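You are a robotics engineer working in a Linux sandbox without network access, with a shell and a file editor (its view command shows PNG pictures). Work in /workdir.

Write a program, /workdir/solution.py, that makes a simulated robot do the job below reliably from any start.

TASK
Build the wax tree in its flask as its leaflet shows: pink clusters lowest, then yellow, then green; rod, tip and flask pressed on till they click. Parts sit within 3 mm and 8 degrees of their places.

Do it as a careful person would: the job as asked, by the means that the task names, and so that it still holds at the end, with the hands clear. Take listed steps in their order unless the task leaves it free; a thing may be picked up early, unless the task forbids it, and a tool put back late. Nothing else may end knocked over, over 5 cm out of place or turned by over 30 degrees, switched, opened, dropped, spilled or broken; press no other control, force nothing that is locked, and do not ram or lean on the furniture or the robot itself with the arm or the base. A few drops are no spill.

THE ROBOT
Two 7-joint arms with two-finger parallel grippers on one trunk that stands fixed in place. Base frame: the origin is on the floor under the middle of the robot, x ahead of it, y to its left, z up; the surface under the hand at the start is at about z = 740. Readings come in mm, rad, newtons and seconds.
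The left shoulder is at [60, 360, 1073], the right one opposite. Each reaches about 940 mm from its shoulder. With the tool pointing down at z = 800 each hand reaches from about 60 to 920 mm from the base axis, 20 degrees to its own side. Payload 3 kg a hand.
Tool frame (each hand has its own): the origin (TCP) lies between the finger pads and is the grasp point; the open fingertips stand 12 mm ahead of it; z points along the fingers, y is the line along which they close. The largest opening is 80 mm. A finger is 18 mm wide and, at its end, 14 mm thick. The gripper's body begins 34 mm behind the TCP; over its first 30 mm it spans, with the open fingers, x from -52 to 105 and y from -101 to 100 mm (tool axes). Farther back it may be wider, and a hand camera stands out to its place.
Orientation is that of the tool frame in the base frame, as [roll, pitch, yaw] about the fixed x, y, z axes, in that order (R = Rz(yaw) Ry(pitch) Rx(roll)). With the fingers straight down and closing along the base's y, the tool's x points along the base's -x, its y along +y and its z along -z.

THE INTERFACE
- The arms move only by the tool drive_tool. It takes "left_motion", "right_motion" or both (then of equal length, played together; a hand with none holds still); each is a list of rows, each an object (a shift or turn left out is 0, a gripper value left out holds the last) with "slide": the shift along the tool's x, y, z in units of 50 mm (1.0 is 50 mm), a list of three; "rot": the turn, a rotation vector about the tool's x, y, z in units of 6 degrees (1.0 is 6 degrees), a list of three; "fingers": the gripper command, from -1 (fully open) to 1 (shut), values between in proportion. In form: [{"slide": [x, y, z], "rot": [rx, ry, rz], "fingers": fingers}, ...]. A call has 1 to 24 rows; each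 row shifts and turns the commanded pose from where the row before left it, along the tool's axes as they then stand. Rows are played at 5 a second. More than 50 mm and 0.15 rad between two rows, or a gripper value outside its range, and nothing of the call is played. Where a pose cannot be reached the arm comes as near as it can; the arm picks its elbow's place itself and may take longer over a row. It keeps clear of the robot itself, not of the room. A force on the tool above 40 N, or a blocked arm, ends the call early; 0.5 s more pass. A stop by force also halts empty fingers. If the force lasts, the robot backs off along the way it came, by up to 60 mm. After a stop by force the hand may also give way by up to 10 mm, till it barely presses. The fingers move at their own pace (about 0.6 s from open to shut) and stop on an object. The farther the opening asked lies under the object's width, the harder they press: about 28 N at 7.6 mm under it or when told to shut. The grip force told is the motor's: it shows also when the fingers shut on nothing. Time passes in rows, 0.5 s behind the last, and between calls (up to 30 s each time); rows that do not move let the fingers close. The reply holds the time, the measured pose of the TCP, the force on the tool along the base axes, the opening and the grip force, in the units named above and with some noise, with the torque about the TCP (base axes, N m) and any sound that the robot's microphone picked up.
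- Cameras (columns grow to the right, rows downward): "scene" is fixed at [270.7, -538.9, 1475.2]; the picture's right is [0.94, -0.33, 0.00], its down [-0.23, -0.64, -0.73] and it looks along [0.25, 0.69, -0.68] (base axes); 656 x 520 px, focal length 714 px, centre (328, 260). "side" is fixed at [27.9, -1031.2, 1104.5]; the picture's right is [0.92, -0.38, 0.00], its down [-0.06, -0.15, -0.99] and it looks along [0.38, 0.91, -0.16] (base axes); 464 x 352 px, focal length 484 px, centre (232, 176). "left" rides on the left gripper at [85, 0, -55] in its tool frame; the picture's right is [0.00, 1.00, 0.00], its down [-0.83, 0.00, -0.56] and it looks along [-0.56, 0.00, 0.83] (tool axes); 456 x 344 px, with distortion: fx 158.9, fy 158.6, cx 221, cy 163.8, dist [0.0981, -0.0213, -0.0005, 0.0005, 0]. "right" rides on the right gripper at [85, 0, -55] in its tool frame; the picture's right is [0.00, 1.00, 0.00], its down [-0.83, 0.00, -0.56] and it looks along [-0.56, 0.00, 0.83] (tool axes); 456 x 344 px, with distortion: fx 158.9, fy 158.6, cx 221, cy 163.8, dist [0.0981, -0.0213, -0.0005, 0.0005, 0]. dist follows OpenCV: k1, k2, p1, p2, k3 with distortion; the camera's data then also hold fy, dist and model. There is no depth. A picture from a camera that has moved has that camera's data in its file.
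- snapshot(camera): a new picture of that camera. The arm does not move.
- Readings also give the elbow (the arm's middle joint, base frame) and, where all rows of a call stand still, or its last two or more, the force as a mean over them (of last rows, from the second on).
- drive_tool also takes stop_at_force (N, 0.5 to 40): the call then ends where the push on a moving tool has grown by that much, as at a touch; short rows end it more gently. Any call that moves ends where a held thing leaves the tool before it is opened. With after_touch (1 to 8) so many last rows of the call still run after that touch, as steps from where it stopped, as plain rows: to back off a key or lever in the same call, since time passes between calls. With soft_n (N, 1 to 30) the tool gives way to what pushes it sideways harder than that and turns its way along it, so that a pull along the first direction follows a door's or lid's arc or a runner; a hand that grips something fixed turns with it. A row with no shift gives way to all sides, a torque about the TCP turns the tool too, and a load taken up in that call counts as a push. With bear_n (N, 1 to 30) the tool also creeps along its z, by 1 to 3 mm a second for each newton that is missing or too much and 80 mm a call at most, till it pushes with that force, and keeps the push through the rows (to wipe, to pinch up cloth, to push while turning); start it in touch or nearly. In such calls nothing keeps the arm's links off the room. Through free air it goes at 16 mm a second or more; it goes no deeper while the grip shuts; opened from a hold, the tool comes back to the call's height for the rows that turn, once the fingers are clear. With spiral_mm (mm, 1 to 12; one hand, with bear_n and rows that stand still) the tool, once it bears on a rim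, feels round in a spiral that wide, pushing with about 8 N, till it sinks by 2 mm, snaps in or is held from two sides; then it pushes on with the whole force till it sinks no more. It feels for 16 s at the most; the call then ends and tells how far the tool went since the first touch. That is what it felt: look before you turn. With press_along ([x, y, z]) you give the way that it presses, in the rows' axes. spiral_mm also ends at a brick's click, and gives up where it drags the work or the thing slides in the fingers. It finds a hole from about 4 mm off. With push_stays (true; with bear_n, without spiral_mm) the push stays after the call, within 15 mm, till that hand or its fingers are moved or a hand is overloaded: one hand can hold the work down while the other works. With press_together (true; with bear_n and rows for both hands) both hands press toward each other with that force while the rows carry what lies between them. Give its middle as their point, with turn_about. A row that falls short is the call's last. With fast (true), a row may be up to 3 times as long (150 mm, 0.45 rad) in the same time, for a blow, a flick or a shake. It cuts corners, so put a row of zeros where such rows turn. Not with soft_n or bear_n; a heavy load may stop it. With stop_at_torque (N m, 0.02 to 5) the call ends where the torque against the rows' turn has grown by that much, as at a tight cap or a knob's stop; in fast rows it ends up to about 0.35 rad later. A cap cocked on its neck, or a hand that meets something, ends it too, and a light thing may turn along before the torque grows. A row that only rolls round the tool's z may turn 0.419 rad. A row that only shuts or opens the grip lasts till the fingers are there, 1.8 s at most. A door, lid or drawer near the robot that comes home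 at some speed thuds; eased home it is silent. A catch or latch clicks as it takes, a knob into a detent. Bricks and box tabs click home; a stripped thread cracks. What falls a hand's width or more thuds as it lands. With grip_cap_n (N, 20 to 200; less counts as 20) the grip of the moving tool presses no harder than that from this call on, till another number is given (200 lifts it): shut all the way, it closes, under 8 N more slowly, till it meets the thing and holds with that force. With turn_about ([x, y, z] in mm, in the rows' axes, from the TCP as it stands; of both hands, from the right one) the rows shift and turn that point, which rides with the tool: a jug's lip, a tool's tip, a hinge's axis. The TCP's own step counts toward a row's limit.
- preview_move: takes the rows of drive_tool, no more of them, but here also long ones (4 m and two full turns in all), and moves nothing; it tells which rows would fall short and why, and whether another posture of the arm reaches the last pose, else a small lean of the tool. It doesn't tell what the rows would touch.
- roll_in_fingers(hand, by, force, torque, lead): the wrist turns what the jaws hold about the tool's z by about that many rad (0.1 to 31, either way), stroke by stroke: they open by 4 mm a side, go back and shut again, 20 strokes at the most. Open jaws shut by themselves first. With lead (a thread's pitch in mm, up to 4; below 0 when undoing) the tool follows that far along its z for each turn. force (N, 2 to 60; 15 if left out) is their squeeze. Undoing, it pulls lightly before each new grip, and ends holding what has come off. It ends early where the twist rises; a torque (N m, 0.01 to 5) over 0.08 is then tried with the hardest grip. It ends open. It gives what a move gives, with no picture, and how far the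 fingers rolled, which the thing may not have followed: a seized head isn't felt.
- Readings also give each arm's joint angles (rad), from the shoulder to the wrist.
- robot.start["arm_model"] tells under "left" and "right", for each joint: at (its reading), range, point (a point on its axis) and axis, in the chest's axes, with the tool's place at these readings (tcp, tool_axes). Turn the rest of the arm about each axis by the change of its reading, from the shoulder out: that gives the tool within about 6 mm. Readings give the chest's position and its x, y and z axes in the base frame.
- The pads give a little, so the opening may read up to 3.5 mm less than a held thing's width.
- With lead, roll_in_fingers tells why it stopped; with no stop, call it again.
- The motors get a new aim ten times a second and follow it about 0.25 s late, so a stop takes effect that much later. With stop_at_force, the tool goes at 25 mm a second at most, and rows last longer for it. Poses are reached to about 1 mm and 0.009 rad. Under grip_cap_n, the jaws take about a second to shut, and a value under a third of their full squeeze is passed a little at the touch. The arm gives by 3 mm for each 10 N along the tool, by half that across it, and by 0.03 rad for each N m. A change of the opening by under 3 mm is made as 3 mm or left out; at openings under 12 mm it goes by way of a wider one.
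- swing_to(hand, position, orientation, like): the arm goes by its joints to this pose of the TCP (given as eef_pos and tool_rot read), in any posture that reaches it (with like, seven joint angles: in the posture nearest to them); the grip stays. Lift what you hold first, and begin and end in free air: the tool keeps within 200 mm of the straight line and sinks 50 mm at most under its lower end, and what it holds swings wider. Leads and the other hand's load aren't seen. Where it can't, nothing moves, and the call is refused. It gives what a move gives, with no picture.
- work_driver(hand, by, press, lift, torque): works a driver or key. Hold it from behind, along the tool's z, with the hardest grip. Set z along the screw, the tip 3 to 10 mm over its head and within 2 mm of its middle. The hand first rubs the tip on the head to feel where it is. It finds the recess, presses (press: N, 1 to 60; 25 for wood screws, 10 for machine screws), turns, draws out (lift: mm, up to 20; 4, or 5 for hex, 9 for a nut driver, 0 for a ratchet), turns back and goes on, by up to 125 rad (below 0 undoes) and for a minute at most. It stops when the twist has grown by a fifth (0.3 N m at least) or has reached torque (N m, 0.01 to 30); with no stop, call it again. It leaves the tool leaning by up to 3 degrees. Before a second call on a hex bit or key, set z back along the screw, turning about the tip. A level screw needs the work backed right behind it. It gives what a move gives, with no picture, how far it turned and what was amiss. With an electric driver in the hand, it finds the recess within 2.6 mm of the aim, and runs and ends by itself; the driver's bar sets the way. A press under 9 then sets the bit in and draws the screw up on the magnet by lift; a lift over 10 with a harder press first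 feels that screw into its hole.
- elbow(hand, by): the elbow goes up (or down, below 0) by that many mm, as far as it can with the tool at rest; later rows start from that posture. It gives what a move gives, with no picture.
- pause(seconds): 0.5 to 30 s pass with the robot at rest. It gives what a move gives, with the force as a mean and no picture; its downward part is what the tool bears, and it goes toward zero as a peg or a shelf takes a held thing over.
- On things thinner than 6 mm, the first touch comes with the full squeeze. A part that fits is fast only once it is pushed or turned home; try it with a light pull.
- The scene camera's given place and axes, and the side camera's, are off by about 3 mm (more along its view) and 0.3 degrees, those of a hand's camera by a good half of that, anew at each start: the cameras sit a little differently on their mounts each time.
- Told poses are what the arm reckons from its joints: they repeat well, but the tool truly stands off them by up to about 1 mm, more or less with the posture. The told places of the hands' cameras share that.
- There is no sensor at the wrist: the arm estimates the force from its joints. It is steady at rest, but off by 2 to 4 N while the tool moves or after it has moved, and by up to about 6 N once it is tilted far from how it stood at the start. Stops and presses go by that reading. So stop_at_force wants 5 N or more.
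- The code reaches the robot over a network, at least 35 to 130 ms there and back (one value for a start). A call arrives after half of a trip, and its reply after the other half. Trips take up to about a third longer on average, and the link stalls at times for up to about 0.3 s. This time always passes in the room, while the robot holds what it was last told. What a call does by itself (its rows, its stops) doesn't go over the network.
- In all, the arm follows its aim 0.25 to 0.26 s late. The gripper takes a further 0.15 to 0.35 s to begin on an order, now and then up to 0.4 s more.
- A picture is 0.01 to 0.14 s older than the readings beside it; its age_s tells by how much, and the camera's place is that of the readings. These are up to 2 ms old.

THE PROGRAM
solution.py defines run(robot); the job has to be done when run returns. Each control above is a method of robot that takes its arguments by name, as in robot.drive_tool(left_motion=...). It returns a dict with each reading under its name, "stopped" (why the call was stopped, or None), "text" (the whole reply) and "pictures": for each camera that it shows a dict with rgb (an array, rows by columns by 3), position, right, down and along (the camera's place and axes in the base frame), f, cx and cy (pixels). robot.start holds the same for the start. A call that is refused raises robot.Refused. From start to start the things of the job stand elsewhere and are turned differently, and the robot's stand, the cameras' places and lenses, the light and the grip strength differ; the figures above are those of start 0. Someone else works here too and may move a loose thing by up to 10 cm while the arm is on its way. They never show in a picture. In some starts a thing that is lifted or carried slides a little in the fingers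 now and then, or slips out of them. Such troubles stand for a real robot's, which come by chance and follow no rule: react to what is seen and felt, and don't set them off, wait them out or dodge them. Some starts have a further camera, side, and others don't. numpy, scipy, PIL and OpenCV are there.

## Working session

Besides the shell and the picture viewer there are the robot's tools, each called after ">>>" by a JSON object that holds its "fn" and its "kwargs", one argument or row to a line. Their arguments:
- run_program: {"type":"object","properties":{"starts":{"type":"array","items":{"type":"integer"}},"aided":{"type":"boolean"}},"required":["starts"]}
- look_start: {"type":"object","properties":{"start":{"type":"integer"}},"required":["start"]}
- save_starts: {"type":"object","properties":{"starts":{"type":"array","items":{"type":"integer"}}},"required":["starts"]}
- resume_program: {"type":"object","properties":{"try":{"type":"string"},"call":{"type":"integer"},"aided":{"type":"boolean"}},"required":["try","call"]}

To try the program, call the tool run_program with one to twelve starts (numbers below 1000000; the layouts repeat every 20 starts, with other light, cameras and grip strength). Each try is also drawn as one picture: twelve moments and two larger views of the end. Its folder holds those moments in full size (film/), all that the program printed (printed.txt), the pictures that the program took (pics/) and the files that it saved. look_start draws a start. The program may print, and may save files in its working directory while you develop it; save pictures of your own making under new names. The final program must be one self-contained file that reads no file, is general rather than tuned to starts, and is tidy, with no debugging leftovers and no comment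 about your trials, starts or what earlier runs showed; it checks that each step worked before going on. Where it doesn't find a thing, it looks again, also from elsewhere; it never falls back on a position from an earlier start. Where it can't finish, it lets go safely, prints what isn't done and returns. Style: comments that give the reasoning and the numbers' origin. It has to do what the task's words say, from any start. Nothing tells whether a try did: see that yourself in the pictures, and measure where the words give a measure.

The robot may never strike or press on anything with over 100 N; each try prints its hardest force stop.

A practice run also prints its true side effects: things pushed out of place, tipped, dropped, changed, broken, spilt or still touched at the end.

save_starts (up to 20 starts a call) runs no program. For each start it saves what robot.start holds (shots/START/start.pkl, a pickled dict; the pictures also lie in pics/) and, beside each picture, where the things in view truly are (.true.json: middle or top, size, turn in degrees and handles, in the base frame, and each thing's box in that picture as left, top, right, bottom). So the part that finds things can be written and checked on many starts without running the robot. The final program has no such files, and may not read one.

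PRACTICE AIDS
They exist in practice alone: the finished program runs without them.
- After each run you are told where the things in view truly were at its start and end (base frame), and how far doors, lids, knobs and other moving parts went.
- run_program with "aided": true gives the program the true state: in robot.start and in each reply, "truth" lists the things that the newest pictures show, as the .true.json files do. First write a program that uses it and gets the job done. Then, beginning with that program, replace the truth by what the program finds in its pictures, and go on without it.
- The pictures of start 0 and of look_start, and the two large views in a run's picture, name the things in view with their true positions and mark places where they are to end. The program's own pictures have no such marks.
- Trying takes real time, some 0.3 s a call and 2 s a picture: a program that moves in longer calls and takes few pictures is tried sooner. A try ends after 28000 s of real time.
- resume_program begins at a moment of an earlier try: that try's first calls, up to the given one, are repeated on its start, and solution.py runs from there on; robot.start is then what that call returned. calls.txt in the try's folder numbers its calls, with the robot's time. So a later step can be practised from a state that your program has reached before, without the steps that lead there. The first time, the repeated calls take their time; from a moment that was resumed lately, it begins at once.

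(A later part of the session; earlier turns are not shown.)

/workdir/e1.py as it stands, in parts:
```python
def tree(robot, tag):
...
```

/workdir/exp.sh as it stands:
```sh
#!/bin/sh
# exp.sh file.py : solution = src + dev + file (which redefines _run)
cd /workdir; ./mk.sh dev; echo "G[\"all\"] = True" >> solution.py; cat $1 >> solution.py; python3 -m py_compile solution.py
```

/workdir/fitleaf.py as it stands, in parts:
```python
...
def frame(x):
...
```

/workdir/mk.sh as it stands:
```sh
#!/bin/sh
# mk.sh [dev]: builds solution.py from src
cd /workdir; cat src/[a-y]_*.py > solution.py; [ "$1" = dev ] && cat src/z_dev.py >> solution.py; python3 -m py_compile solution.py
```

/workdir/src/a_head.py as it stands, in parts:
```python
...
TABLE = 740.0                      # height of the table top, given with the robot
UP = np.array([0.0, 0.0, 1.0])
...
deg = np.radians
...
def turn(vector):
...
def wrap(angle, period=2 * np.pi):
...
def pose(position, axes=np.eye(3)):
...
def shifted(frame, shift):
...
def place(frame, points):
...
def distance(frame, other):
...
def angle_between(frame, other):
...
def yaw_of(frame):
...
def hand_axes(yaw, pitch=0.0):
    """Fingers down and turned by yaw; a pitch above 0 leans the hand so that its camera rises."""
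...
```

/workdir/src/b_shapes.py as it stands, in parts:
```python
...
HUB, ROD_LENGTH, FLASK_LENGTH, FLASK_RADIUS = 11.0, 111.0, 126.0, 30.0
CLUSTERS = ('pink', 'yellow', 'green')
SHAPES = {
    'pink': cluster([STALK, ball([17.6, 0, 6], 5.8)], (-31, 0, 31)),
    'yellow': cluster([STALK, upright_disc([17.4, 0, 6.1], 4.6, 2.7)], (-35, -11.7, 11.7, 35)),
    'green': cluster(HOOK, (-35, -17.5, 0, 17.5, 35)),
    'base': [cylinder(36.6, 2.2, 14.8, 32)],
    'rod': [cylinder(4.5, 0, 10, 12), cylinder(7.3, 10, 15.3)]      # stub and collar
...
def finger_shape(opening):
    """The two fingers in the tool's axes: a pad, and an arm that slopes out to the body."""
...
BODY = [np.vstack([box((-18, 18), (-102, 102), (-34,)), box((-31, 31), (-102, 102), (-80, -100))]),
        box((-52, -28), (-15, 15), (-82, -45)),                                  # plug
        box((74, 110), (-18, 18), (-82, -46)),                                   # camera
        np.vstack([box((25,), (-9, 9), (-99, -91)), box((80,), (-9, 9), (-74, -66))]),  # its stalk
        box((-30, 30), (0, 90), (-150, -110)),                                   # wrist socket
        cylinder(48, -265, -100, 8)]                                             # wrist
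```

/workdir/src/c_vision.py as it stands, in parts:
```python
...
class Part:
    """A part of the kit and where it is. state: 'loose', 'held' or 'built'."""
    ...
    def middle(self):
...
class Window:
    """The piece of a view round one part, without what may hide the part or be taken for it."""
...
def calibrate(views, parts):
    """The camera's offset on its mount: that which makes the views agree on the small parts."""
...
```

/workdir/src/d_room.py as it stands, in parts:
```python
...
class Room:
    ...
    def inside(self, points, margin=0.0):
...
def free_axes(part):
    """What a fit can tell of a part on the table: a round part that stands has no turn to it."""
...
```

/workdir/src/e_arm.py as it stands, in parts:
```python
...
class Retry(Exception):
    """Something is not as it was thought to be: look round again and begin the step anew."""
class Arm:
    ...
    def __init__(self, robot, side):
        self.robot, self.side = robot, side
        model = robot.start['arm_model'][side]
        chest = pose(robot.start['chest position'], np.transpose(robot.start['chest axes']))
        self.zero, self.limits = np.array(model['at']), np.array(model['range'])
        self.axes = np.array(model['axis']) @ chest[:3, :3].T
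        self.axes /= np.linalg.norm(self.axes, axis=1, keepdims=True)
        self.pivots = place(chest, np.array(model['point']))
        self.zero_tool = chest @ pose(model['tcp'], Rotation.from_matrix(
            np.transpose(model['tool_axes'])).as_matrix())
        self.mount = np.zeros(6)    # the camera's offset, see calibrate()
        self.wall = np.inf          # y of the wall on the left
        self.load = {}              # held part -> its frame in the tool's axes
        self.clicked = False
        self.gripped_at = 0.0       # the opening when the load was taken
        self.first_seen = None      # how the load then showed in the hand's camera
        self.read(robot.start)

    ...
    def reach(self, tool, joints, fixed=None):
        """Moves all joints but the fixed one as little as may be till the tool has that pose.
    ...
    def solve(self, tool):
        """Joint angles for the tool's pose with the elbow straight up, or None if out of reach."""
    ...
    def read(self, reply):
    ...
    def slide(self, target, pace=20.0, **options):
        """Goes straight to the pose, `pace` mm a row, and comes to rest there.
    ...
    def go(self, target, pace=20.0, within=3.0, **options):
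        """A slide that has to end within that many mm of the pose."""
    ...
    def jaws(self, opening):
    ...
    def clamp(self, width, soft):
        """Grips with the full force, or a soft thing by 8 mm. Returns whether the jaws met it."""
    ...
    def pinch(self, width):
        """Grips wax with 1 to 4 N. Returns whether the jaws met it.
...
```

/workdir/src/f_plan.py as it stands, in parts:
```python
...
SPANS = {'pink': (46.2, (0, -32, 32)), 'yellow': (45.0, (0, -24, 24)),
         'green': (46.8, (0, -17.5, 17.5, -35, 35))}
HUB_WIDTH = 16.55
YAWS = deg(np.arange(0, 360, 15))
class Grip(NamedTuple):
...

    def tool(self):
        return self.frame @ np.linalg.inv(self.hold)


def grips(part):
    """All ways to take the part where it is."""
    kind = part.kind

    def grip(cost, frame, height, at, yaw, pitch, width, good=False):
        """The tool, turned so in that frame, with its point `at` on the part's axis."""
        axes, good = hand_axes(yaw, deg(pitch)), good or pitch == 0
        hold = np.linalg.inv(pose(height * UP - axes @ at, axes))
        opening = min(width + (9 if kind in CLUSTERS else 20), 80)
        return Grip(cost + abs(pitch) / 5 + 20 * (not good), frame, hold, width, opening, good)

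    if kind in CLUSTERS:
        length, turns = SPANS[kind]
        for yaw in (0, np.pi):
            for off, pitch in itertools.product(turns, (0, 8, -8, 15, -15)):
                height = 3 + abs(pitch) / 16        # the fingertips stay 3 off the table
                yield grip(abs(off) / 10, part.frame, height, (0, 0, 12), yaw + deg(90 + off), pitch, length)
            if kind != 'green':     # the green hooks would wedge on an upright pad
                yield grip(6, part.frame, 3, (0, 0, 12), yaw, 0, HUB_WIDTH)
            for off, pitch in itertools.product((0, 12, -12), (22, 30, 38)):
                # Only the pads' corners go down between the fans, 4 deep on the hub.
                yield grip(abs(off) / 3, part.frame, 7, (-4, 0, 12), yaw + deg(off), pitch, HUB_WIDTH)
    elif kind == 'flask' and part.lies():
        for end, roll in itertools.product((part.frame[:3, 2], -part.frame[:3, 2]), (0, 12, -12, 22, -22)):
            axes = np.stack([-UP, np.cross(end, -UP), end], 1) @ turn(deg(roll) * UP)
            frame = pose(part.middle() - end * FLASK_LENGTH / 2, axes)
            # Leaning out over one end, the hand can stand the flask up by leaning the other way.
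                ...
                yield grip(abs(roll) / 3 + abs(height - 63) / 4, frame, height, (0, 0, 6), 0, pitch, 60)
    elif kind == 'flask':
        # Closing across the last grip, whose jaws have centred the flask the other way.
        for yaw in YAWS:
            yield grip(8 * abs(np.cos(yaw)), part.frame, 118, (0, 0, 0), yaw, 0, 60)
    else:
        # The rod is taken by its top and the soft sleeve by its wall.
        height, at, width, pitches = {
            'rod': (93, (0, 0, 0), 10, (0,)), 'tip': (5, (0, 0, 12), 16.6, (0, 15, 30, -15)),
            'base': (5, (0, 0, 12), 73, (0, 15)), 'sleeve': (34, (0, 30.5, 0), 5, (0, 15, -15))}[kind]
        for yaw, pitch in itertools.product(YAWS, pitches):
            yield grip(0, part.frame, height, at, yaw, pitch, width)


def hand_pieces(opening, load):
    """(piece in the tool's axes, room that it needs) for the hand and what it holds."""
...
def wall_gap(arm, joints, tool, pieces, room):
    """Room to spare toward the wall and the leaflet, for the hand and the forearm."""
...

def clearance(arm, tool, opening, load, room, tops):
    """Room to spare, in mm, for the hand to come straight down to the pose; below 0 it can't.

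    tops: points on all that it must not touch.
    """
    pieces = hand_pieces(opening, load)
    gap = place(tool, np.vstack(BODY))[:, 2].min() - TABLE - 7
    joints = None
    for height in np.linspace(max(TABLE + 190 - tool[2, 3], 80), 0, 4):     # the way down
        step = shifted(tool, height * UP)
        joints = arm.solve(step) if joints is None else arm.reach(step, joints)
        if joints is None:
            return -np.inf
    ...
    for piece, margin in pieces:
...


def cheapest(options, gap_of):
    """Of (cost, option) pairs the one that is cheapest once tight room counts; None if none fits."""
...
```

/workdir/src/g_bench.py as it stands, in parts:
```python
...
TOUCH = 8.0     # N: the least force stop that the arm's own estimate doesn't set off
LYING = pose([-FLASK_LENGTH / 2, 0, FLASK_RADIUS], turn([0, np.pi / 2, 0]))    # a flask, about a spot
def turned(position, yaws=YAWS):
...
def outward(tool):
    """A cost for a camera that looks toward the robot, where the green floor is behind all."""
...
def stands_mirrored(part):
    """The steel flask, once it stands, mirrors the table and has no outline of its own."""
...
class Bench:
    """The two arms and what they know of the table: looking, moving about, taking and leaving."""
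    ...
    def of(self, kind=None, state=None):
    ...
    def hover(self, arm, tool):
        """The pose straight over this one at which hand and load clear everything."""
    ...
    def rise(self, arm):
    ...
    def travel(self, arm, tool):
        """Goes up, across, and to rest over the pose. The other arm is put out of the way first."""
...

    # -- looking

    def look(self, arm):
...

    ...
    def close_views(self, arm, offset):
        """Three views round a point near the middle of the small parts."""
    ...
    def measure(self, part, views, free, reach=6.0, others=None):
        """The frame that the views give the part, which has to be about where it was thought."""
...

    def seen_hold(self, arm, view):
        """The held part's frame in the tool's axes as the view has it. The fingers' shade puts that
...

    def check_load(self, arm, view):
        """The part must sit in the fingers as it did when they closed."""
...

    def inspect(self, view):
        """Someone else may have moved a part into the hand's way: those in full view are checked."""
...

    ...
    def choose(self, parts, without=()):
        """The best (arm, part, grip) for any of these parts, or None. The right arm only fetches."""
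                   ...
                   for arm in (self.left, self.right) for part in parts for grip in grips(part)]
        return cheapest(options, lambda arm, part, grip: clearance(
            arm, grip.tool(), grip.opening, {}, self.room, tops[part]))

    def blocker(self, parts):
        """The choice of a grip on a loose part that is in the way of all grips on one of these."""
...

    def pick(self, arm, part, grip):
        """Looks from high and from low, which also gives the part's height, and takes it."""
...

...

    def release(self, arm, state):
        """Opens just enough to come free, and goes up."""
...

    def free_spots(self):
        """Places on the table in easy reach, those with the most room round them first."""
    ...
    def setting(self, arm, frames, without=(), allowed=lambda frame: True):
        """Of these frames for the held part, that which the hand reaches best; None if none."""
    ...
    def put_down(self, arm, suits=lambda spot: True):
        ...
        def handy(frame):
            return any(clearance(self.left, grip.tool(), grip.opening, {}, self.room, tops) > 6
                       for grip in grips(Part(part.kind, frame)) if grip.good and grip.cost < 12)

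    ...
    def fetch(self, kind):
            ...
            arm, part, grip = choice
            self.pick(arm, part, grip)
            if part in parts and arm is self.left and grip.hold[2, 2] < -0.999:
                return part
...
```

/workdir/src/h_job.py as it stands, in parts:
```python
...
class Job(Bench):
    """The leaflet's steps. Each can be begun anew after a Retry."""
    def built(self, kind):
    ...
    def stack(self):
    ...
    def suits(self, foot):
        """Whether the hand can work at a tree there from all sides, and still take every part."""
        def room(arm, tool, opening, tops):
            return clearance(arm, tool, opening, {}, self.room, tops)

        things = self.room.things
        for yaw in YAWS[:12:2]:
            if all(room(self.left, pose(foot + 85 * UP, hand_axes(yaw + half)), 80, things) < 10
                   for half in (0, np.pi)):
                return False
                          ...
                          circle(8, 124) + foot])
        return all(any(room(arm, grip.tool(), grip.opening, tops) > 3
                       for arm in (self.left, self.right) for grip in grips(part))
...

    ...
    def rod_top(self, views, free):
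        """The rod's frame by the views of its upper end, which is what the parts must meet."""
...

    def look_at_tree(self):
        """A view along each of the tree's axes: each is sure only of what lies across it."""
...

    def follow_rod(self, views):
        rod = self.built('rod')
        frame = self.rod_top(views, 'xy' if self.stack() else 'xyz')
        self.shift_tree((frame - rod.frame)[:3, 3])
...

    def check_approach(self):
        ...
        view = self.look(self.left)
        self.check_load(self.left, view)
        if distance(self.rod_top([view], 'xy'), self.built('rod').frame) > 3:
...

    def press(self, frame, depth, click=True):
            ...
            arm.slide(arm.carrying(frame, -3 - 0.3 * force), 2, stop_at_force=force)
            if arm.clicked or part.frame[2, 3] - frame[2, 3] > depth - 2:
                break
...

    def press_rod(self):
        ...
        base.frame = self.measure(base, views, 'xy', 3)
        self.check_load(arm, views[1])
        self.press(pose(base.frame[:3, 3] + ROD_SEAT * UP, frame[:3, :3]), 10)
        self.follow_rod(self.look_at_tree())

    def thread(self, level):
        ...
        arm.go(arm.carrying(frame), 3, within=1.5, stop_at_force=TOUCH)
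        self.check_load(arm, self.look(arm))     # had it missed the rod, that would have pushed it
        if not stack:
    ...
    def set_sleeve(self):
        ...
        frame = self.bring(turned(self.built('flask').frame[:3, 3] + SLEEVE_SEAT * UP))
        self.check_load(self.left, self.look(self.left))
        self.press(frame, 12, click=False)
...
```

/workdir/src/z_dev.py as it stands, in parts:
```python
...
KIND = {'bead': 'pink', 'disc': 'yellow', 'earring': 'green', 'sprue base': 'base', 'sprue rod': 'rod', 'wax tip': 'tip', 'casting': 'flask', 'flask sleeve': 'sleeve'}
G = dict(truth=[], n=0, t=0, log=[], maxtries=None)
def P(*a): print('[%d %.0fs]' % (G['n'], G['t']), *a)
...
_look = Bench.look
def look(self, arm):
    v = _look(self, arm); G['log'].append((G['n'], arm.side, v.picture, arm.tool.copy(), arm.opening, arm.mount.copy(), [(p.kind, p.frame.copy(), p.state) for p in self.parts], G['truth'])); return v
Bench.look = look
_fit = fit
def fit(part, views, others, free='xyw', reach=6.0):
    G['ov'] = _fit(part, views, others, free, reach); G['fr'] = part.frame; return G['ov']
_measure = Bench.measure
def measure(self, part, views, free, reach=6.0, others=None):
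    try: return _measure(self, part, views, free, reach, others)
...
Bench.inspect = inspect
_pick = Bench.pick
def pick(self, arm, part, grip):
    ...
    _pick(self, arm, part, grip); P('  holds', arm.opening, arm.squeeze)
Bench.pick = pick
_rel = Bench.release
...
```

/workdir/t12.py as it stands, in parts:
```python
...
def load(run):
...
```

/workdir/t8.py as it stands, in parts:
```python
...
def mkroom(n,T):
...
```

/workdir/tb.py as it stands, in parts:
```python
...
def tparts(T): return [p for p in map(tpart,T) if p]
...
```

View /workdir/v/a.png

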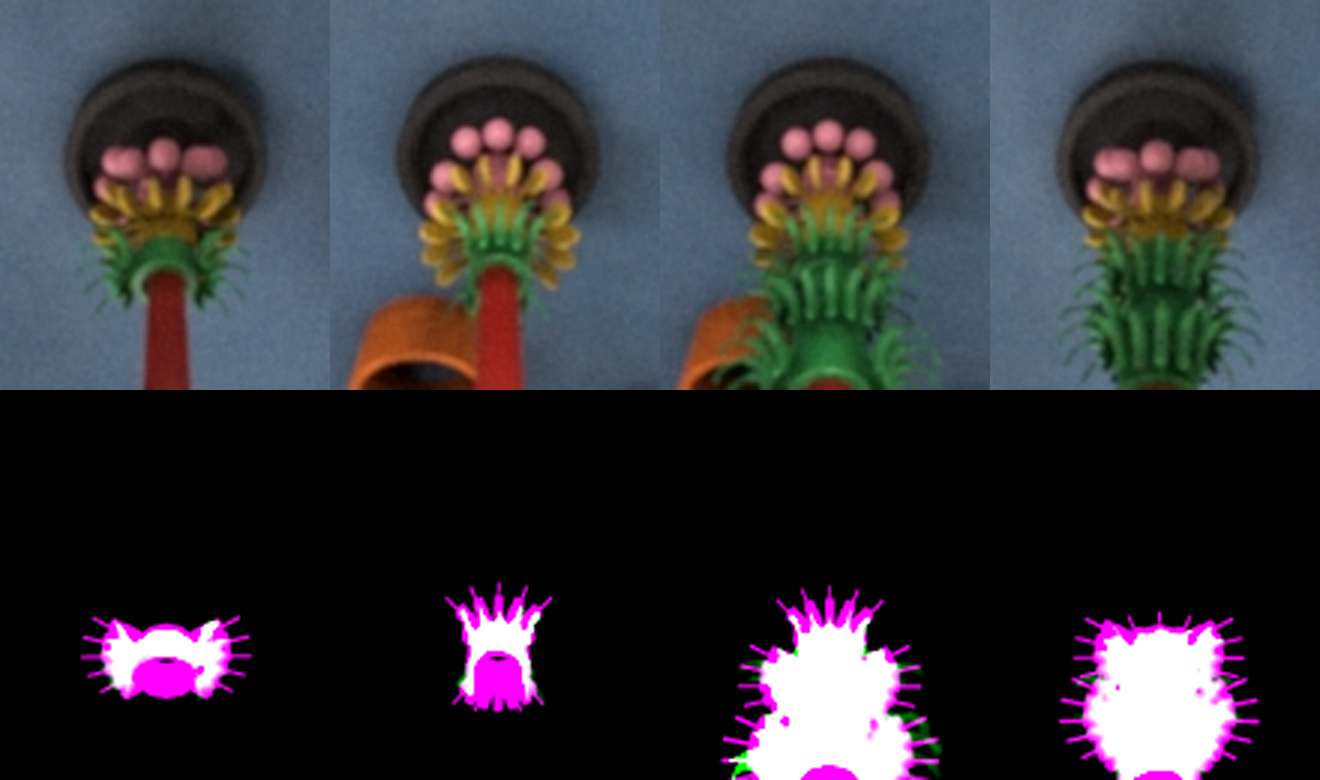

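```bash
cd /workdir
cut -c1-210 runs/036_start0/log.txt | grep -v TREEVIEW | awk -F'[[ ]' '$2>=540 && $2<=640'; echo; cut -c1-210 runs/036_start6/log.txt | head -40; python - <<'E'
from t12 import *
log,room=load('036_start3')
for e in log:
    if e[0]>725:
        for t in e[7]:
            if t['name']=='flask sleeve' and any(k=='sleeve' and s=='held' for k,f,s in e[6]): print(e[0],((np.array(t['centre'])-e[3][:3,3])@e[3][:3,:3]).round(1),t['tilt'],t.get('size'))
E
```

```text
[559 761s]   meas tip built xyz ov 0.92 d [0.7 0.5 0.8] rot [0. 0. 0.] err -0.1 -0.7 1.9 yaw 0.0 tilt 0
[559 761s] PICK left flask [ 535.7 -126.6  770. ] cost 35 w 60.0 z [-0.01, 0.24, -0.97]
[564 767s]   meas flask loose xyw ov 0.99 d [-2.   0.2  0. ] rot [ 0.  -0.   0.3] err 0.1 -0.4 0.0 yaw 0.0 tilt 90
[566 772s]   meas flask loose xywz ov 0.99 d [ 0.1 -0.3  0.1] rot [-0.   0.  -0.2] err 0.0 -0.7 0.1 yaw 0.0 tilt 90
[566 772s]   meas flask loose xyw ov 0.99 d [ 0.1 -0.3  0. ] rot [-0.   0.  -0.1] err 0.0 -0.7 0.0 yaw 0.0 tilt 90
[570 778s]   meas flask held xyw ov 0.99 d [-0.4 -0.1  0. ] rot [ 0.  -0.   0.1] err -0.3 -0.8 0.0 yaw 0.0 tilt 90
[572 782s]   holds 59.6 28.5
[577 794s] STOP drive_tool stopped in row 10 (left hand): the force on the tool changed by as much as was asked; the commanded pose now l [390.4, -72.3, 775.4] [0.3, 1.4, -0.8]
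[577 794s] RELEASE flask loose tcp [390.4 -72.3 775.4] grip 59.5 28.3
[580 799s] PICK left flask [389.5 -70.6 770. ] cost 11 w 60.0 z [-0.29, 0.5, -0.82]
[584 802s]   meas flask loose xyw ov 0.99 d [-0.8  0.1  0. ] rot [-0.   0.   0.6] err 0.3 -0.2 0.0 yaw 0.0 tilt 90
[586 807s]   meas flask loose xywz ov 0.99 d [-0.1 -0.2 -0.1] rot [ 0.  -0.  -0.2] err -0.0 -0.6 -0.1 yaw 0.0 tilt 90
[586 807s]   meas flask loose xyw ov 0.99 d [-0.1 -0.2  0. ] rot [ 0.  -0.  -0.2] err -0.0 -0.6 0.0 yaw 0.0 tilt 90
[590 813s]   meas flask held xyw ov 1.00 d [-0.   0.2  0. ] rot [ 0.  -0.  -0.1] err -0.1 -0.4 0.0 yaw 0.0 tilt 90
[592 817s]   holds 59.6 27.6
[599 836s] STOP drive_tool stopped in row 7 (left hand): the force on the tool changed by as much as was asked; the commanded pose now li [391.2, -69.2, 858.2] [1.5, -0.4, -2.1]
[599 836s] RELEASE flask loose tcp [391.2 -69.2 858.2] grip 59.6 27.6
[602 840s] PICK left flask [390.1 -70.6 803. ] cost 0 w 60.0 z [0.0, 0.0, -1.0]
[607 849s] STOP drive_tool stopped in row 4 (left hand): the force on the tool changed by as much as was asked; the commanded pose now li [389.5, -70.4, 878.1] [1.0, 0.0, 1.4]
[635 881s] SURVEY 13 missing [] left 530.0 ceil 876.0 893.0
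[635 881s] PICK left flask [390.1 -70.6 803. ] cost 0 w 60.0 z [0.0, 0.0, -1.0]
[640 890s] STOP drive_tool stopped in row 3 (left hand): the force on the tool changed by as much as was asked; the commanded pose now li [390.5, -70.8, 878.2] [-0.4, 1.0, 1.4]

[29 40s] SURVEY 13 missing [] left 530.0 ceil 876.0 876.0
[29 40s] PICK left rod [754.7  18.4 810.5] cost 0 w 10.0 z [0.0, 0.0, -1.0]
[33 53s]   meas rod loose xy ov 0.98 d [0.2 1.1 0. ] rot [0. 0. 0.] err -0.1 -0.5 0.0 yaw 0.0 tilt 0
[35 54s]   meas rod loose xyz ov 0.98 d [-0.5  0.1  0.6] rot [0. 0. 0.] err -0.7 -0.4 0.6 yaw 0.0 tilt 0
[39 59s]   meas rod held xy ov 0.97 d [0.1 0.4 0. ] rot [0. 0. 0.] err -0.6 0.0 0.6 yaw 0.0 tilt 0
[41 63s]   holds 9.8 36.0
[44 66s]   meas base built xy ov 0.99 d [0.2 1.2 0. ] rot [0. 0. 0.] err 0.2 -0.0 0.0 yaw 0.0 tilt 0
[46 71s]   meas base built xy ov 0.99 d [0.1 0.  0. ] rot [0. 0. 0.] err 0.3 -0.0 0.0 yaw 0.0 tilt 0
[46 71s]   meas rod held xy ov 0.96 d [-2.4  0.2  0. ] rot [0. 0. 0.] err -3.2 0.1 1.0 yaw 0.0 tilt 0
rod: the rod has slid in the fingers
[74 107s] SURVEY 13 missing [] left 530.0 ceil 876.0 887.0
[77 114s]   meas base built xy ov 0.99 d [-0.1 -0.1  0. ] rot [0. 0. 0.] err 0.2 -0.1 0.0 yaw 0.0 tilt 0
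[79 119s]   meas base built xy ov 0.99 d [ 0.2 -0.2  0. ] rot [0. 0. 0.] err 0.5 -0.4 0.0 yaw 0.0 tilt 0
[79 119s]   meas rod held xy ov 0.95 d [-0.1  1.8  0. ] rot [0. 0. 0.] err -0.0 2.4 0.8 yaw 0.0 tilt 0
[81 123s] STOP drive_tool stopped in row 6 (left hand): the force on the tool changed by as much as was asked; the commanded pose now li [514.3, -51.3, 848.0] [-0.2, -0.6, 0.6]
rod: the rod did not go home
[109 158s] SURVEY 13 missing [] left 530.0 ceil 876.0 876.0
[110 163s] STOP swing_to stopped (left hand): the held thing left the tool; the commanded pose is now the measured one [701.1, 214.0, 988.9] [-1.2, -1.6, 0.0]
[110 163s] heard: thud
rod: stopped (left hand): the held thing left the tool; the commanded pose is now the measured one
[110 163s] RELEASE rod loose tcp [701.1 214.  988.9] grip 0.0 27.9
[195 282s] SURVEY 12 missing ['rod'] left 530.0 ceil 876.0 876.0
rod: no rod lies where it can be taken
[276 402s] SURVEY 12 missing ['rod'] left 530.0 ceil 876.0 876.0
rod: no rod lies where it can be taken
[357 522s] SURVEY 12 missing ['rod'] left 530.0 ceil 876.0 876.0
rod: no rod lies where it can be taken
Not done: rod, cluster 1 (pink), cluster 2 (pink), cluster 3 (yellow), cluster 4 (yellow), cluster 5 (green), cluster 6 (green), cluster 7 (green), cluster 8 (green), tip, flask, sleeve; the rod failed 6 times.
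736 [ 0.2 30.2 17.4] 1 [65.0, 65.0, 34.0]
741 [-0.  30.2 17.4] 0 [65.0, 65.0, 34.0]
749 [ 0.5 30.  17.2] 1 [65.0, 65.0, 34.0]
791 [ 0.1 29.1 17.1] 0 [65.0, 65.0, 34.0]
796 [ 0.4 30.1 16.6] 0 [65.0, 65.0, 34.0]
804 [ 0.2 30.1 16.5] 1 [65.0, 65.0, 34.0]
849 [ 0.  29.7 17.4] 1 [65.0, 65.0, 34.0]
854 [ 0.3 29.  17.3] 0 [65.0, 65.0, 34.0]
```

```bash
cd /workdir && python - <<'E'
from t12 import *
log,room=load('036_start0')
for e in log:
    if 583<e[0]<650:
        for t in e[7]:
            if t['name']=='casting flask': 
                k,f,s=[x for x in e[6] if x[0]=='flask'][0]
                print(e[0],s,t['centre'],t['tilt'],Part(k,f).middle().round(1),e[3][:3,2].round(2), e[3][:3,1].round(2))
E
sed -n 590,607p runs/036_start0/calls.txt | tr '\n' ';'; python lk.py 036_start0 590,596,605,624,630,638 3 1
```

```text
584 loose [389.0, -70.0, 770.0] 90 [389.5 -70.6 770. ] [-0.29  0.5  -0.82] [ 0.87  0.5  -0.  ]
586 loose [389.0, -70.0, 770.0] 90 [389.3 -70.2 770. ] [-0.29  0.49 -0.82] [ 0.86  0.51 -0.  ]
590 held [389.0, -70.0, 770.0] 90 [389.  -70.6 770. ] [-0.29  0.49 -0.82] [ 0.86  0.51 -0.  ]
597 held [387.0, -76.0, 975.0] 7 [389.5 -70.  976.2] [-0.41 -0.71 -0.57] [ 0.87 -0.5  -0.01]
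606 loose [384.0, -82.0, 803.0] 0 [390.1 -70.6 803. ] [ 0.   -0.01 -1.  ] [ 0.5   0.87 -0.01]
611 loose [384.0, -82.0, 803.0] 0 [390.1 -70.6 803. ] [-0.35 -0.   -0.94] [-0.  1. -0.]
614 loose [384.0, -82.0, 803.0] 0 [390.1 -70.6 803. ] [-0.34 -0.01 -0.94] [ 0.    1.   -0.01]
617 loose [384.0, -82.0, 803.0] 0 [390.1 -70.6 803. ] [-0.34 -0.   -0.94] [-0.  1. -0.]
620 loose [384.0, -82.0, 803.0] 0 [390.1 -70.6 803. ] [-0.17  0.01 -0.99] [0.01 1.   0.01]
623 loose [384.0, -82.0, 803.0] 0 [390.1 -70.6 803. ] [-0.17  0.   -0.99] [-0.  1.  0.]
626 loose [384.0, -82.0, 803.0] 0 [390.1 -70.6 803. ] [-0.17  0.   -0.99] [-0.  1.  0.]
629 loose [384.0, -82.0, 803.0] 0 [390.1 -70.6 803. ] [-0.  0. -1.] [-0.87  0.5   0.  ]
632 loose [384.0, -82.0, 803.0] 0 [390.1 -70.6 803. ] [-0.  0. -1.] [0.5  0.87 0.  ]
635 loose [384.0, -82.0, 803.0] 0 [390.1 -70.6 803. ] [-0.  0. -1.] [ 0.87 -0.5  -0.  ]
639 loose [384.0, -82.0, 803.0] 0 [390.1 -70.6 803. ] [ 0.    0.01 -1.  ] [0.5  0.87 0.01]
644 loose [383.0, -82.0, 803.0] 0 [390.1 -70.6 803. ] [-0.34  0.   -0.94] [0. 1. 0.]
647 loose [383.0, -82.0, 803.0] 0 [390.1 -70.6 803. ] [-0.34 -0.   -0.94] [ 0.  1. -0.]
590 813.2 s snapshot;591 814.8 s drive_tool;592 816.6 s drive_tool;593 819.1 s swing_to;594 822.8 s swing_to;595 825.1 s swing_to;596 826.1 s drive_tool;597 826.2 s snapshot;598 833.5 s drive_tool;599 835.5 s drive_tool;600 836.7 s drive_tool;601 838.1 s drive_tool;602 839.5 s drive_tool;603 843.9 s swing_to;604 845.1 s drive_tool;605 845.9 s drive_tool;606 846.0 s snapshot;607 848.9 s drive_tool;
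```

View /workdir/v/a.png

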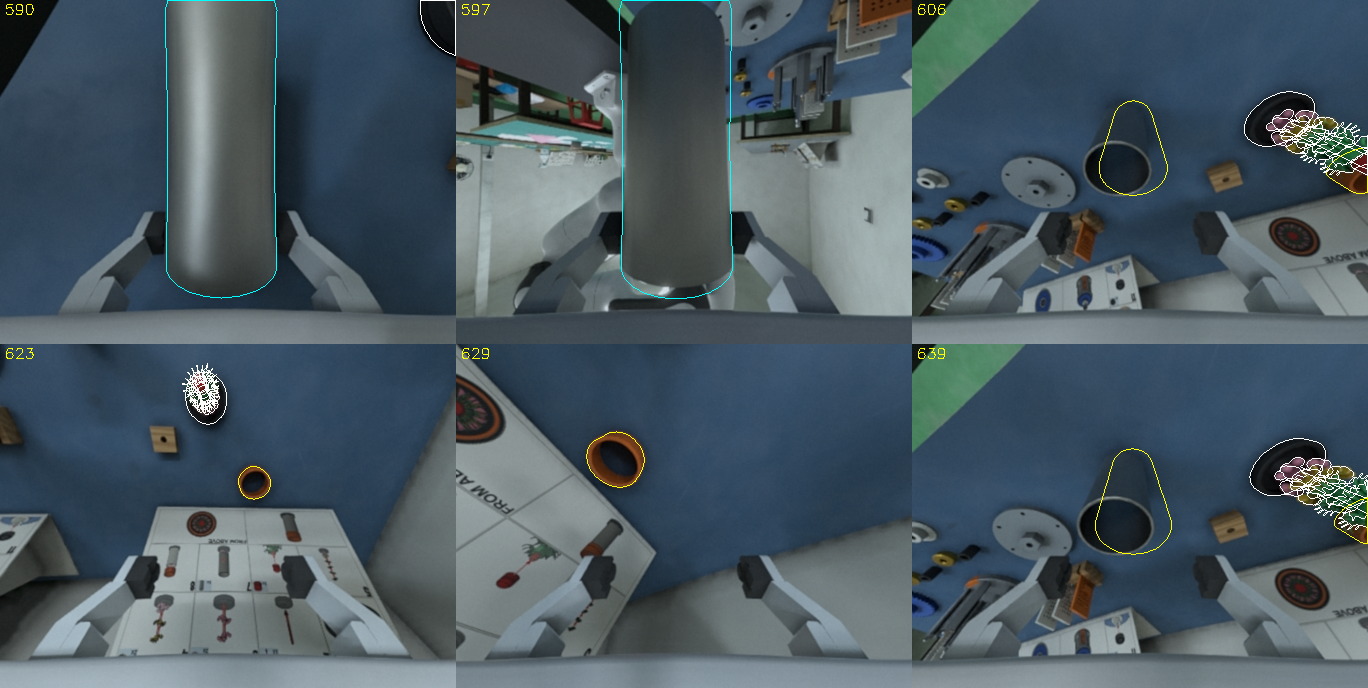

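```bash
cd /workdir && python - <<'E'
p='src/f_plan.py'; s=open(p).read()
old=s[s.index("    def tool(self):"):s.index("def grips(part):")]
new='''    def tool(self):
        return self.frame @ np.linalg.inv(self.hold)

    def arc(self):
        """For a flask taken by its end: the tool's poses as it tilts the flask up on its foot.
        The table bears the foot all the way; in the air the flask would droop in the pads."""
        axis = self.frame[:3, 2]
        if not self.good or abs(axis[2]) > 0.5:
            return []
        edge = self.frame[:3, 3] - FLASK_RADIUS * UP
        return [pose(edge + UP * min(1, angle), turn(np.cross(axis, UP) * angle)) @ shifted(self.tool(), -edge)
                for angle in deg(np.arange(15, 91, 15))]


'''
s=s.replace(old,new)
s=s.replace("height = 3 + abs(pitch) / 16        # the fingertips stay 3 off the table","height = 2 + abs(pitch) / 10        # the fingertips stay 2 off the table")
s=s.replace("yield grip(6, part.frame, 3, (0, 0, 12), yaw, 0, HUB_WIDTH)","yield grip(6, part.frame, 2, (0, 0, 12), yaw, 0, HUB_WIDTH)")
s=s.replace("(0, 30.5, 0)","(0, 30, 0)").replace("'tip': (5, (0, 0, 12)","'tip': (3, (0, 0, 12)")
old=s[s.index("def clearance("):s.index("def cheapest(")]
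new='''def things_gap(tool, pieces, tops):
    """Room to spare toward the table and toward the points `tops`, from there upward."""
    gap = place(tool, np.vstack(BODY))[:, 2].min() - TABLE - 7
    for piece, margin in pieces:
        corners = place(tool, piece)
        near = tops[np.all((tops > corners.min(0) - 25), axis=1)
                    & np.all(tops[:, :2] < corners[:, :2].max(0) + 25, axis=1)]
        if gap >= 0 and len(near):
            faces = ConvexHull(np.vstack([corners, corners + 400 * UP])).equations
            gap = min(gap, (near @ faces[:, :3].T + faces[:, 3]).max(1).min() - margin)
    return gap


def clearance(arm, tool, opening, load, room, tops, then=()):
    """Room to spare, in mm, for the hand to come straight down to the pose; below 0 it can't.

    tops: points on all that it must not touch. then: poses that it has to pass next.
    """
    pieces, gap, joints = hand_pieces(opening, load), np.inf, None
    way = [shifted(tool, height * UP) for height in np.linspace(max(TABLE + 190 - tool[2, 3], 80), 0, 4)]
    if len(then):
        way += [*then, shifted(then[-1], 60 * UP), shifted(then[-1], 120 * UP)]
    for step in way:
        joints = arm.solve(step) if joints is None else arm.reach(step, joints)
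        if joints is None:
            return -np.inf
        gap = min(gap, wall_gap(arm, joints, step, pieces, room))
    for step in (tool, *then):
        gap = min(gap, things_gap(step, pieces, tops)) if gap >= 0 else gap
    return gap


def grip_gap(arm, part, grip, room, tops):
    """The clearance of a grip, and of the place where it stands a flask up."""
    arc = grip.arc()
    if arc:
        foot = (arc[-1] @ grip.hold)[:3, 3]
        if not room.inside(foot, 50) or np.linalg.norm((tops - foot)[:, :2], axis=1).min() < 45:
            return -1
    return clearance(arm, grip.tool(), grip.opening, {}, room, tops, arc)


'''
new=new.replace("grip_gap(arm, part, grip,","grip_gap(arm, grip,")
s=s.replace(old,new)
open(p,'w').write(s)

p='src/g_bench.py'; s=open(p).read()
old=s[s.index("    def seen_hold("):s.index("    def inspect(")]
new='''    def check_load(self, view, slack=3.0):
        """The part must still sit in the left hand as it was taken. Against the far background
        its outline reads some 1 mm off, so the hold that was reckoned on the table is kept."""
        part, = self.left.load
        if Window(view, part, self.parts, 0).seen > 0.35:
            if distance(self.measure(part, [view], 'xy', 4), part.frame) > slack:
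                raise Retry(f'the {part.kind} has slid in the fingers')

'''
s=s.replace(old,new)
s=s.replace("""        return cheapest(options, lambda arm, part, grip: clearance(
            arm, grip.tool(), grip.opening, {}, self.room, tops[part]))
""","""        return cheapest(options, lambda arm, part, grip: grip_gap(arm, grip, self.room, tops[part]))
""")
s=s.replace("any(clearance(self.left, grip.tool(), grip.opening, {}, self.room, tops) > 6","any(grip_gap(self.left, grip, self.room, tops) > 6")
old=s[s.index("    def pick(self"):s.index("    def release(")]
new='''    def take(self, arm, part, grip):
        """Looks from the side and then from close above the grip, and shuts the jaws on the part.

        A view is sure only of what lies across it. The jaws will centre the part across the
        second view, so it is the first that decides how well the part is known in the hand.
        """
        def aim(height=0.0):
            return shifted(part.frame @ np.linalg.inv(grip.hold), height * UP)

        if not arm.mount.any():
            arm.mount = calibrate(self.close_views(arm, 0), self.parts)
        part.frame, middle = grip.frame, part.middle()
        sides = [self.hover(arm, pose(middle, turn(yaw * UP)) @ shifted(aim(), -middle)) for yaw in deg([90, -90])]
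        side = self.best_pose(arm, sides, self.tops()) if grip.hold[2, 2] < -0.999 else None
        views = self.views(arm, [aim() if side is None else side])
        if not self.just_surveyed:
            self.inspect(views[0])
        self.just_surveyed = False
        if not stands_mirrored(part):
            part.frame = self.measure(part, views, free_axes(part), 8)
        self.travel(arm, aim())
        arm.jaws(grip.opening)
        if not stands_mirrored(part):
            fingertips = place(aim(), np.vstack(finger_shape(grip.opening)))[:, 2].min()
            above = part.corners()[:, 2].max() + 12 - fingertips
            arm.go(aim(above), stop_at_force=TOUCH)
            views.append(self.look(arm))
            # With two sides, a free height takes up what shadows add to the outline's lower edge.
            part.frame = self.measure(part, views, free_axes(part) + 'z' * (side is not None), 3)
            part.frame[2, 3] = grip.frame[2, 3]
            arm.go(aim(above - 6), within=0.8, stop_at_force=TOUCH)
        arm.go(aim(), within=0.8, stop_at_force=TOUCH)
        if not (arm.pinch(grip.width) if part.kind in CLUSTERS else arm.clamp(grip.width, part.kind == 'base')):
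            arm.jaws(grip.opening)
            raise Retry(f'the jaws missed the {part.kind}')
        hold = np.linalg.inv(arm.tool) @ part.frame
        hold[1, 3] = grip.hold[1, 3]        # the jaws have centred it
        arm.load, arm.gripped_at, part.state = {part: hold}, arm.opening, 'held'

    def stand_up(self, arm, grip):
        part, = arm.load
        for tool in grip._replace(frame=part.frame, hold=arm.load[part]).arc():
            arm.go(tool, 12, within=4)
        arm.slide(shifted(arm.tool, -5 * UP), 2, stop_at_force=6)
        part.frame = pose([*part.frame[:2, 3], TABLE], turn(np.arctan2(arm.tool[1, 1], arm.tool[0, 1]) * UP - np.pi / 2 * UP))
        self.release(arm, 'loose')

'''
s=s.replace(old,new)
s=s.replace("""            self.pick(arm, part, grip)
            if part in parts""","""            self.take(arm, part, grip)
            if grip.arc():
                self.stand_up(arm, grip)
                continue
            arm.go(shifted(arm.tool, 25 * UP), 8)
            self.rise(arm)
            if part in parts""")
s=s.replace('''    # -- looking
''','''    def best_pose(self, arm, tools, tops, opening=80):
        """Of these poses for the empty hand, the nearest that has room; None if none has."""
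        best = cheapest([(3 * angle_between(arm.tool, tool) + outward(tool), (tool,)) for tool in tools],
                        lambda tool: clearance(arm, tool, opening, {}, self.room, tops))
        return best and best[0]

    # -- looking
''')
open(p,'w').write(s)

p='src/e_arm.py'; s=open(p).read()
s=s.replace("""        self.first_seen = None      # how the load then showed in the hand's camera
""","")
open(p,'w').write(s)

p='src/h_job.py'; s=open(p).read()
s=s.replace("self.check_load(self.left, view)","self.check_load(view)")
s=s.replace("self.check_load(self.left, self.look(self.left))","self.check_load(self.look(self.left))")
s=s.replace("self.check_load(arm, self.look(arm))     #","self.check_load(self.look(arm), 5)      #")
s=s.replace("""        self.check_load(arm, views[1])
""","""        seen = self.measure(rod, views[1:], 'z', 8)
        if distance(seen, rod.frame) > 3:       # it has slid, and cannot be put down and taken anew
            arm.load[rod] = np.linalg.inv(arm.tool) @ seen
""")
s=s.replace("self.rod_top(views, 'xy' if self.stack() else 'xyz')","self.rod_top(views, 'xyz')")
s=s.replace("if arm.clicked or part.frame[2, 3] - frame[2, 3] > depth - 2:","if arm.clicked:")
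s=s.replace("return all(any(room(arm, grip.tool(), grip.opening, tops) > 3","return all(any(grip_gap(arm, grip, self.room, tops) > 3")
s=s.replace("""        def room(arm, tool, opening, tops):
            return clearance(arm, tool, opening, {}, self.room, tops)

""","")
s=s.replace("""            if all(room(self.left, pose(foot + 85 * UP, hand_axes(yaw + half)), 80, things) < 10
                   for half in (0, np.pi)):""","""            tools = [pose(foot + 85 * UP, hand_axes(yaw + half)) for half in (0, np.pi)]
            if all(clearance(self.left, tool, 80, {}, self.room, things) < 10 for tool in tools):""")
old=s[s.index("    def look_at_tree(self):"):s.index("    def follow_rod")]
new='''    def view_of_tree(self, tools):
        """A view from the best of these poses near the tree."""
        arm = self.left
        tool = self.best_pose(arm, tools, self.tops())
        if tool is None:
            raise Retry('the hand has no room at the tree')
        self.travel(arm, tool)
        arm.jaws(80)
        arm.go(tool, stop_at_force=TOUCH)
        return self.look(arm)

    def look_at_tree(self):
        """A view along each of the tree's axes, with the fingers astride the rod's end."""
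        spot = self.built('rod').frame[:3, 3] + (ROD_LENGTH - 5) * UP
        axis = self.axis() if self.stack() else deg(45)
        sides = [[pose(spot, hand_axes(axis + side + half)) for half in (0, np.pi)] for side in (0, np.pi / 2)]
        sides.sort(key=lambda tools: -abs(tools[0][:3, 0] @ self.left.tool[:3, 0]))
        return [self.view_of_tree(tools) for tools in sides]

    def top_view(self):
        lens = self.built('rod').frame[:3, 3] + (ROD_LENGTH + 60) * UP
        return self.view_of_tree([pose(lens, hand_axes(yaw)) @ pose([-85, 0, 55]) for yaw in YAWS])

    def twist(self, part, angle):
        """Pinches a cluster on the rod and turns it, and with it those that rest on it.
        To reach a low one, the hand leans so far that the rod passes its palm."""
        arm, width, middle = self.left, SPANS[part.kind][0], part.frame[:3, 3] + 5 * UP
        tops = self.tops(self.stack())
        for pitches in ((0,), (40, 45, 50), (-45, -55)):
            tools = [pose(middle, hand_axes(yaw_of(part.frame) + side, deg(pitch))) @ pose([0, 0, -7])
                     for side in (np.pi / 2, -np.pi / 2) for pitch in pitches]
            tool = self.best_pose(arm, tools, tops, width + 9)
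            if tool is not None:
                break
        else:
            raise Retry(f'the hand has no room to turn the {part.kind}')
        self.travel(arm, tool)
        arm.jaws(width + 9)
        arm.go(shifted(tool, 15 * UP), within=0.8, stop_at_force=TOUCH)
        arm.go(tool, 8, within=0.6, stop_at_force=TOUCH)
        if arm.pinch(width):
            start = shifted(arm.tool, -middle)
            arm.slide(pose(middle, turn(angle * UP)) @ start, stop_at_force=TOUCH)
            for above in self.stack()[self.stack().index(part):]:
                above.frame = above.frame @ pose(0 * UP, turn(angle * UP))
        arm.jaws(width + 10)
        arm.go(shifted(arm.tool, 30 * UP), 10)

'''
s=s.replace(old,new)
open(p,'w').write(s)

p='src/z_dev.py'; s=open(p).read()
s=s.replace("_pick = Bench.pick","_pick = Bench.take").replace("Bench.pick = pick","Bench.take = pick")
s=s.replace("""    v = _look(self, arm); G['log']""","""    v = _look(self, arm)
    for p, hold in arm.load.items():
        c = [t for t in G['truth'] if any(t['name'].startswith(n) and k == p.kind for n, k in KIND.items())]
        if c:
            m = Part(p.kind, p.frame, SHAPES[p.kind]).middle(); t = min(c, key=lambda t: np.linalg.norm(m - t['centre']))
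            P('  INHAND', p.kind, (t['centre'] - m) @ arm.tool[:3, :3], 'tilt', t['tilt'], arm.opening, arm.squeeze)
    G['log']""")
open(p,'w').write(s)
E
cat t8.py; sed -n 1,200p src/g_bench.py | grep -n "def " | head -40
```

```text
exec(open('tb.py').read())
class R: pass
RM=pickle.load(open('rooms.pkl','rb'))
def mkroom(n,T):
    s=pickle.load(open(f'shots/{n}/start.pkl','rb')); r=R(); r.start=s
    rod=[p for p in tparts(T) if p.kind=='rod'][0].middle()
    room=Room.__new__(Room); room.front=rod[0]-318; room.left=rod[1]+512; room.foot=np.poly1d([0,rod[0]+(130 if n==7 else 146)])
    face=np.array([-1,0,1/np.tan(LEAFLET_SLOPE)])
    room.walls=np.array([[0,-1,0,room.left+15],np.append(face,room.foot[0]-face[2]*TABLE)/np.linalg.norm(face)])
    g=lambda x0,x1,y0,y1,z:[(rod[0]+x,rod[1]+y,z) for x in np.arange(x0,x1+1,5) for y in np.arange(y0,y1+1,5)]
    room.things=np.array(g(-25,25,-25,25,765)+g(-50,25,-390,-262,835)+g(-210,-85,-365,-235,775),float)
    if n in RM: room.__dict__.update(RM[n])
    return r,room
if __name__=='__main__':
  L=pickle.load(open('layouts.pkl','rb'))
  for n in range(20):
    t0=time.time(); r,room=mkroom(n,L[n]); arms=[Arm(r,'left'),Arm(r,'right')]; P=tparts(L[n]); out=''; arms[0].wall=room.walls[0,3]
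    base=[p for p in P if p.kind=='base'][0]
    for k in ['rod','pink','pink','yellow','yellow']+['green']*4+['tip','flask','sleeve']:
        best=None
        opts=[(g.cost+40*i,(arm,p,g)) for i,arm in enumerate(arms) for p in P if p.kind==k and p.state=='loose' for g in grips(p)]
        tops={p:np.vstack([room.things]+[q.corners() for q in P if q is not p]) for p in P}
        gap=lambda o:clearance(o[0],o[2].tool(),o[2].opening,{},room,tops[o[1]])
        b=cheapest(opts,lambda *o:gap(o))
        p=b[1] if b else [p for p in P if p.kind==k and p.state=='loose'][0]
        out+=' %s:%s'%(k[0]+k[-1],'NONE' if b is None else '%s%.0f/%.0f'%('R'*(b[0].side=='right'),b[2].cost,min(99,gap(b))))
        if b is None:
            print('   ',k,p.middle(),np.degrees(yaw_of(p.frame)).round(),sorted([(round(gap(o),1),o[0].side[0],round(c)) for c,o in opts if gap(o)>-1e9],reverse=True)[:5],'unblock by',[q.kind for q in P if q is not p and any(clearance(o[0],o[2].tool(),o[2].opening,{},room,np.vstack([room.things]+[x.corners() for x in P if x is not p and x is not q and not(q.state==x.state=='built')]))>0 for c,o in opts) and (q.state=='loose' or q.kind=='rod')])
        p.state='built'; p.frame=pose(base.frame[:3,3]+UP*dict(rod=6,tip=109,flask=6,sleeve=120).get(k,60))
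    print(n,out,round(time.time()-t0,1))
14:def turned(position, yaws=YAWS):
18:def outward(tool):
23:def stands_mirrored(part):
31:    def __init__(self, robot):
37:    def of(self, kind=None, state=None):
40:    def tops(self, without=()):
47:    def lowest(self, arm, tool):
51:    def ceiling(self, arm):
60:    def hover(self, arm, tool):
64:    def rise(self, arm):
69:    def way_is_free(self, arm, postures):
79:    def travel(self, arm, tool):
97:    def best_pose(self, arm, tools, tops, opening=80):
105:    def look(self, arm):
111:    def views(self, arm, tools):
118:    def close_views(self, arm, offset):
126:    def measure(self, part, views, free, reach=6.0, others=None):
135:    def check_load(self, view, slack=3.0):
143:    def inspect(self, view):
150:    def find_kit(self, views):
161:    def shift_tree(self, shift):
165:    def survey(self):
186:    def choose(self, parts, without=()):
193:    def blocker(self, parts):
```

```bash
cd /workdir && python - <<'E'
p='src/g_bench.py'; s=open(p).read()
s=s.replace("turn(np.arctan2(arm.tool[1, 1], arm.tool[0, 1]) * UP - np.pi / 2 * UP))","turn(yaw_of(part.frame) * UP))")
open(p,'w').write(s)
E
cat > t15.py <<'E'
# flask stand-up plan over the layouts (tree built at the base)
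from t8 import *
from multiprocessing import Pool
L=pickle.load(open('layouts.pkl','rb'))
def one(n):
    t0=time.time(); r,room=mkroom(n,L[n]); J=Job(r); J.room=room; J.left.wall=room.walls[0,3]; J.parts=tparts(L[n])
    base=J.of('base')[0]; out='%d '%n
    if not J.suits(base.frame[:3,3]):
        J.left.tool=base.frame.copy(); base.state='held'
        spot=next(s for s in J.free_spots() if J.suits(s)); base.frame=pose(spot); out+='base->%s '%spot[:2]
    for i,p in enumerate(J.parts):
        if p.kind not in('flask','sleeve'): p.state='built'; p.frame=pose(base.frame[:3,3]+UP*dict(base=0,rod=6,tip=109).get(p.kind,60))
    fl=J.of('flask')[0]
    for k in range(3):
        ch=J.choose([fl])
        if ch is None: out+='NONE blocker %s'%(J.blocker([fl]) and J.blocker([fl])[1].kind); break
        arm,_,g=ch; out+='%s%.0f '%(arm.side[0],g.cost)
        if g.arc():
            fl.frame=pose([*(g.arc()[-1]@g.hold)[:2,3],740]); c=J.choose([fl]); out+='stood %s'%(c and '%s%.0f'%(c[0].side[0],c[2].cost)); break
        arm.tool=g.tool(); arm.load={fl:g.hold}; fl.state='held'; arm.opening=60; tops=J.tops()
        rest=LYING if abs(g.hold[2,2])<.3 else np.eye(4)
        handy=lambda frame: any(grip_gap(J.left,q,room,tops)>6 for q in grips(Part('flask',frame)) if q.good and q.cost<12)
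        for i,spot in enumerate(J.free_spots()):
            f=J.setting(arm,[f@rest for f in turned(spot)],allowed=handy)
            if f is not None: break
        out+='lay@%d %s '%(i,spot[:2]); fl.frame=f; fl.state='loose'; arm.load={}
    return out+' %.0fs'%(time.time()-t0)
if __name__=='__main__':
    for o in Pool(4).map(one,range(20)): print(o)
E
nproc; python t15.py
```

```text
2
0 l35 lay@0 [390. -70.] l9 stood l0 1s
1 r35 lay@3 [550. 310.] l11 stood l0 4s
2 l38 lay@0 [590. 250.] l9 stood l0 1s
3 l35 lay@0 [470. 250.] l11 stood l0 2s
4 l35 lay@0 [490. 110.] l9 stood l0 1s
5 l35 lay@0 [390.  30.] l9 stood l0 2s
6 l48 lay@0 [590. 130.] l9 stood l0 2s
7 l13 stood l0 1s
8 l13 stood l0 1s
9 l35 lay@0 [390. -70.] l9 stood l0 1s
10 l35 lay@0 [430.  10.] l9 stood l0 1s
11 l35 lay@0 [550. 310.] l9 stood l0 2s
12 l35 lay@0 [430. 110.] l9 stood l0 1s
13 base->[530.  90.] l35 lay@0 [530. -90.] l9 stood l0 3s
14 l39 lay@0 [630. 290.] l9 stood l0 1s
15 l35 lay@0 [630. 250.] l9 stood l0 1s
16 l39 lay@0 [650. 210.] l9 stood l0 1s
17 l35 lay@0 [530. 210.] l9 stood l0 0s
18 l39 lay@0 [530. 250.] l9 stood l0 0s
19 l40 lay@0 [570.  70.] l9 stood l0 1s
```

```bash
cd /workdir && cat > e2.py <<'E'
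G['all']=False
import random
def true_errors(self):
    foot=self.built('rod').frame[:2,3]
    T=sorted((t for t in G['truth'] if 'cluster' in t['name'] and np.linalg.norm(np.array(t['centre'][:2])-foot)<6),key=lambda t:t['centre'][2])
    for p,t in zip(self.stack(),T):
        p.frame=pose(p.frame[:3,3],turn((yaw_of(p.frame)+wrap(deg(t['yaw'])-yaw_of(p.frame),np.pi))*UP))
    st=self.stack()
    return [wrap(yaw_of(p.frame)-yaw_of(st[0].frame)-i*np.pi/2,np.pi) for i,p in enumerate(st)]
def top(self):
    self.top_view(); e=true_errors(self); P('TOP',np.degrees(e).round()); return e
def fix(self):
    for _ in range(4):
        e=top(self); bad=[i for i,x in enumerate(e) if abs(x)>deg(3.5)]
        if not bad: return
        P('TWIST',bad[0],np.degrees(-e[bad[0]]).round()); self.twist(self.stack()[bad[0]],-e[bad[0]])
_thread=Job.thread
def thread(self,level):
    _thread(self,level)
    try:
        fix(self)
        if level and random.random()<(0.25 if level<4 else 0.5):
            i=level-(level>1 and random.random()<.3); a=random.choice((-1,1))*random.uniform(4,20)
            P('TWIST on purpose',i,round(a)); self.twist(self.stack()[i],deg(a)); fix(self)
    except Retry as e: P('twist trouble',e)
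Job.thread=thread
_tip=Job.press_tip
def press_tip(self): _tip(self); top(self)
Job.press_tip=press_tip
E
./exp.sh e2.py
```

```text
(no output)
```

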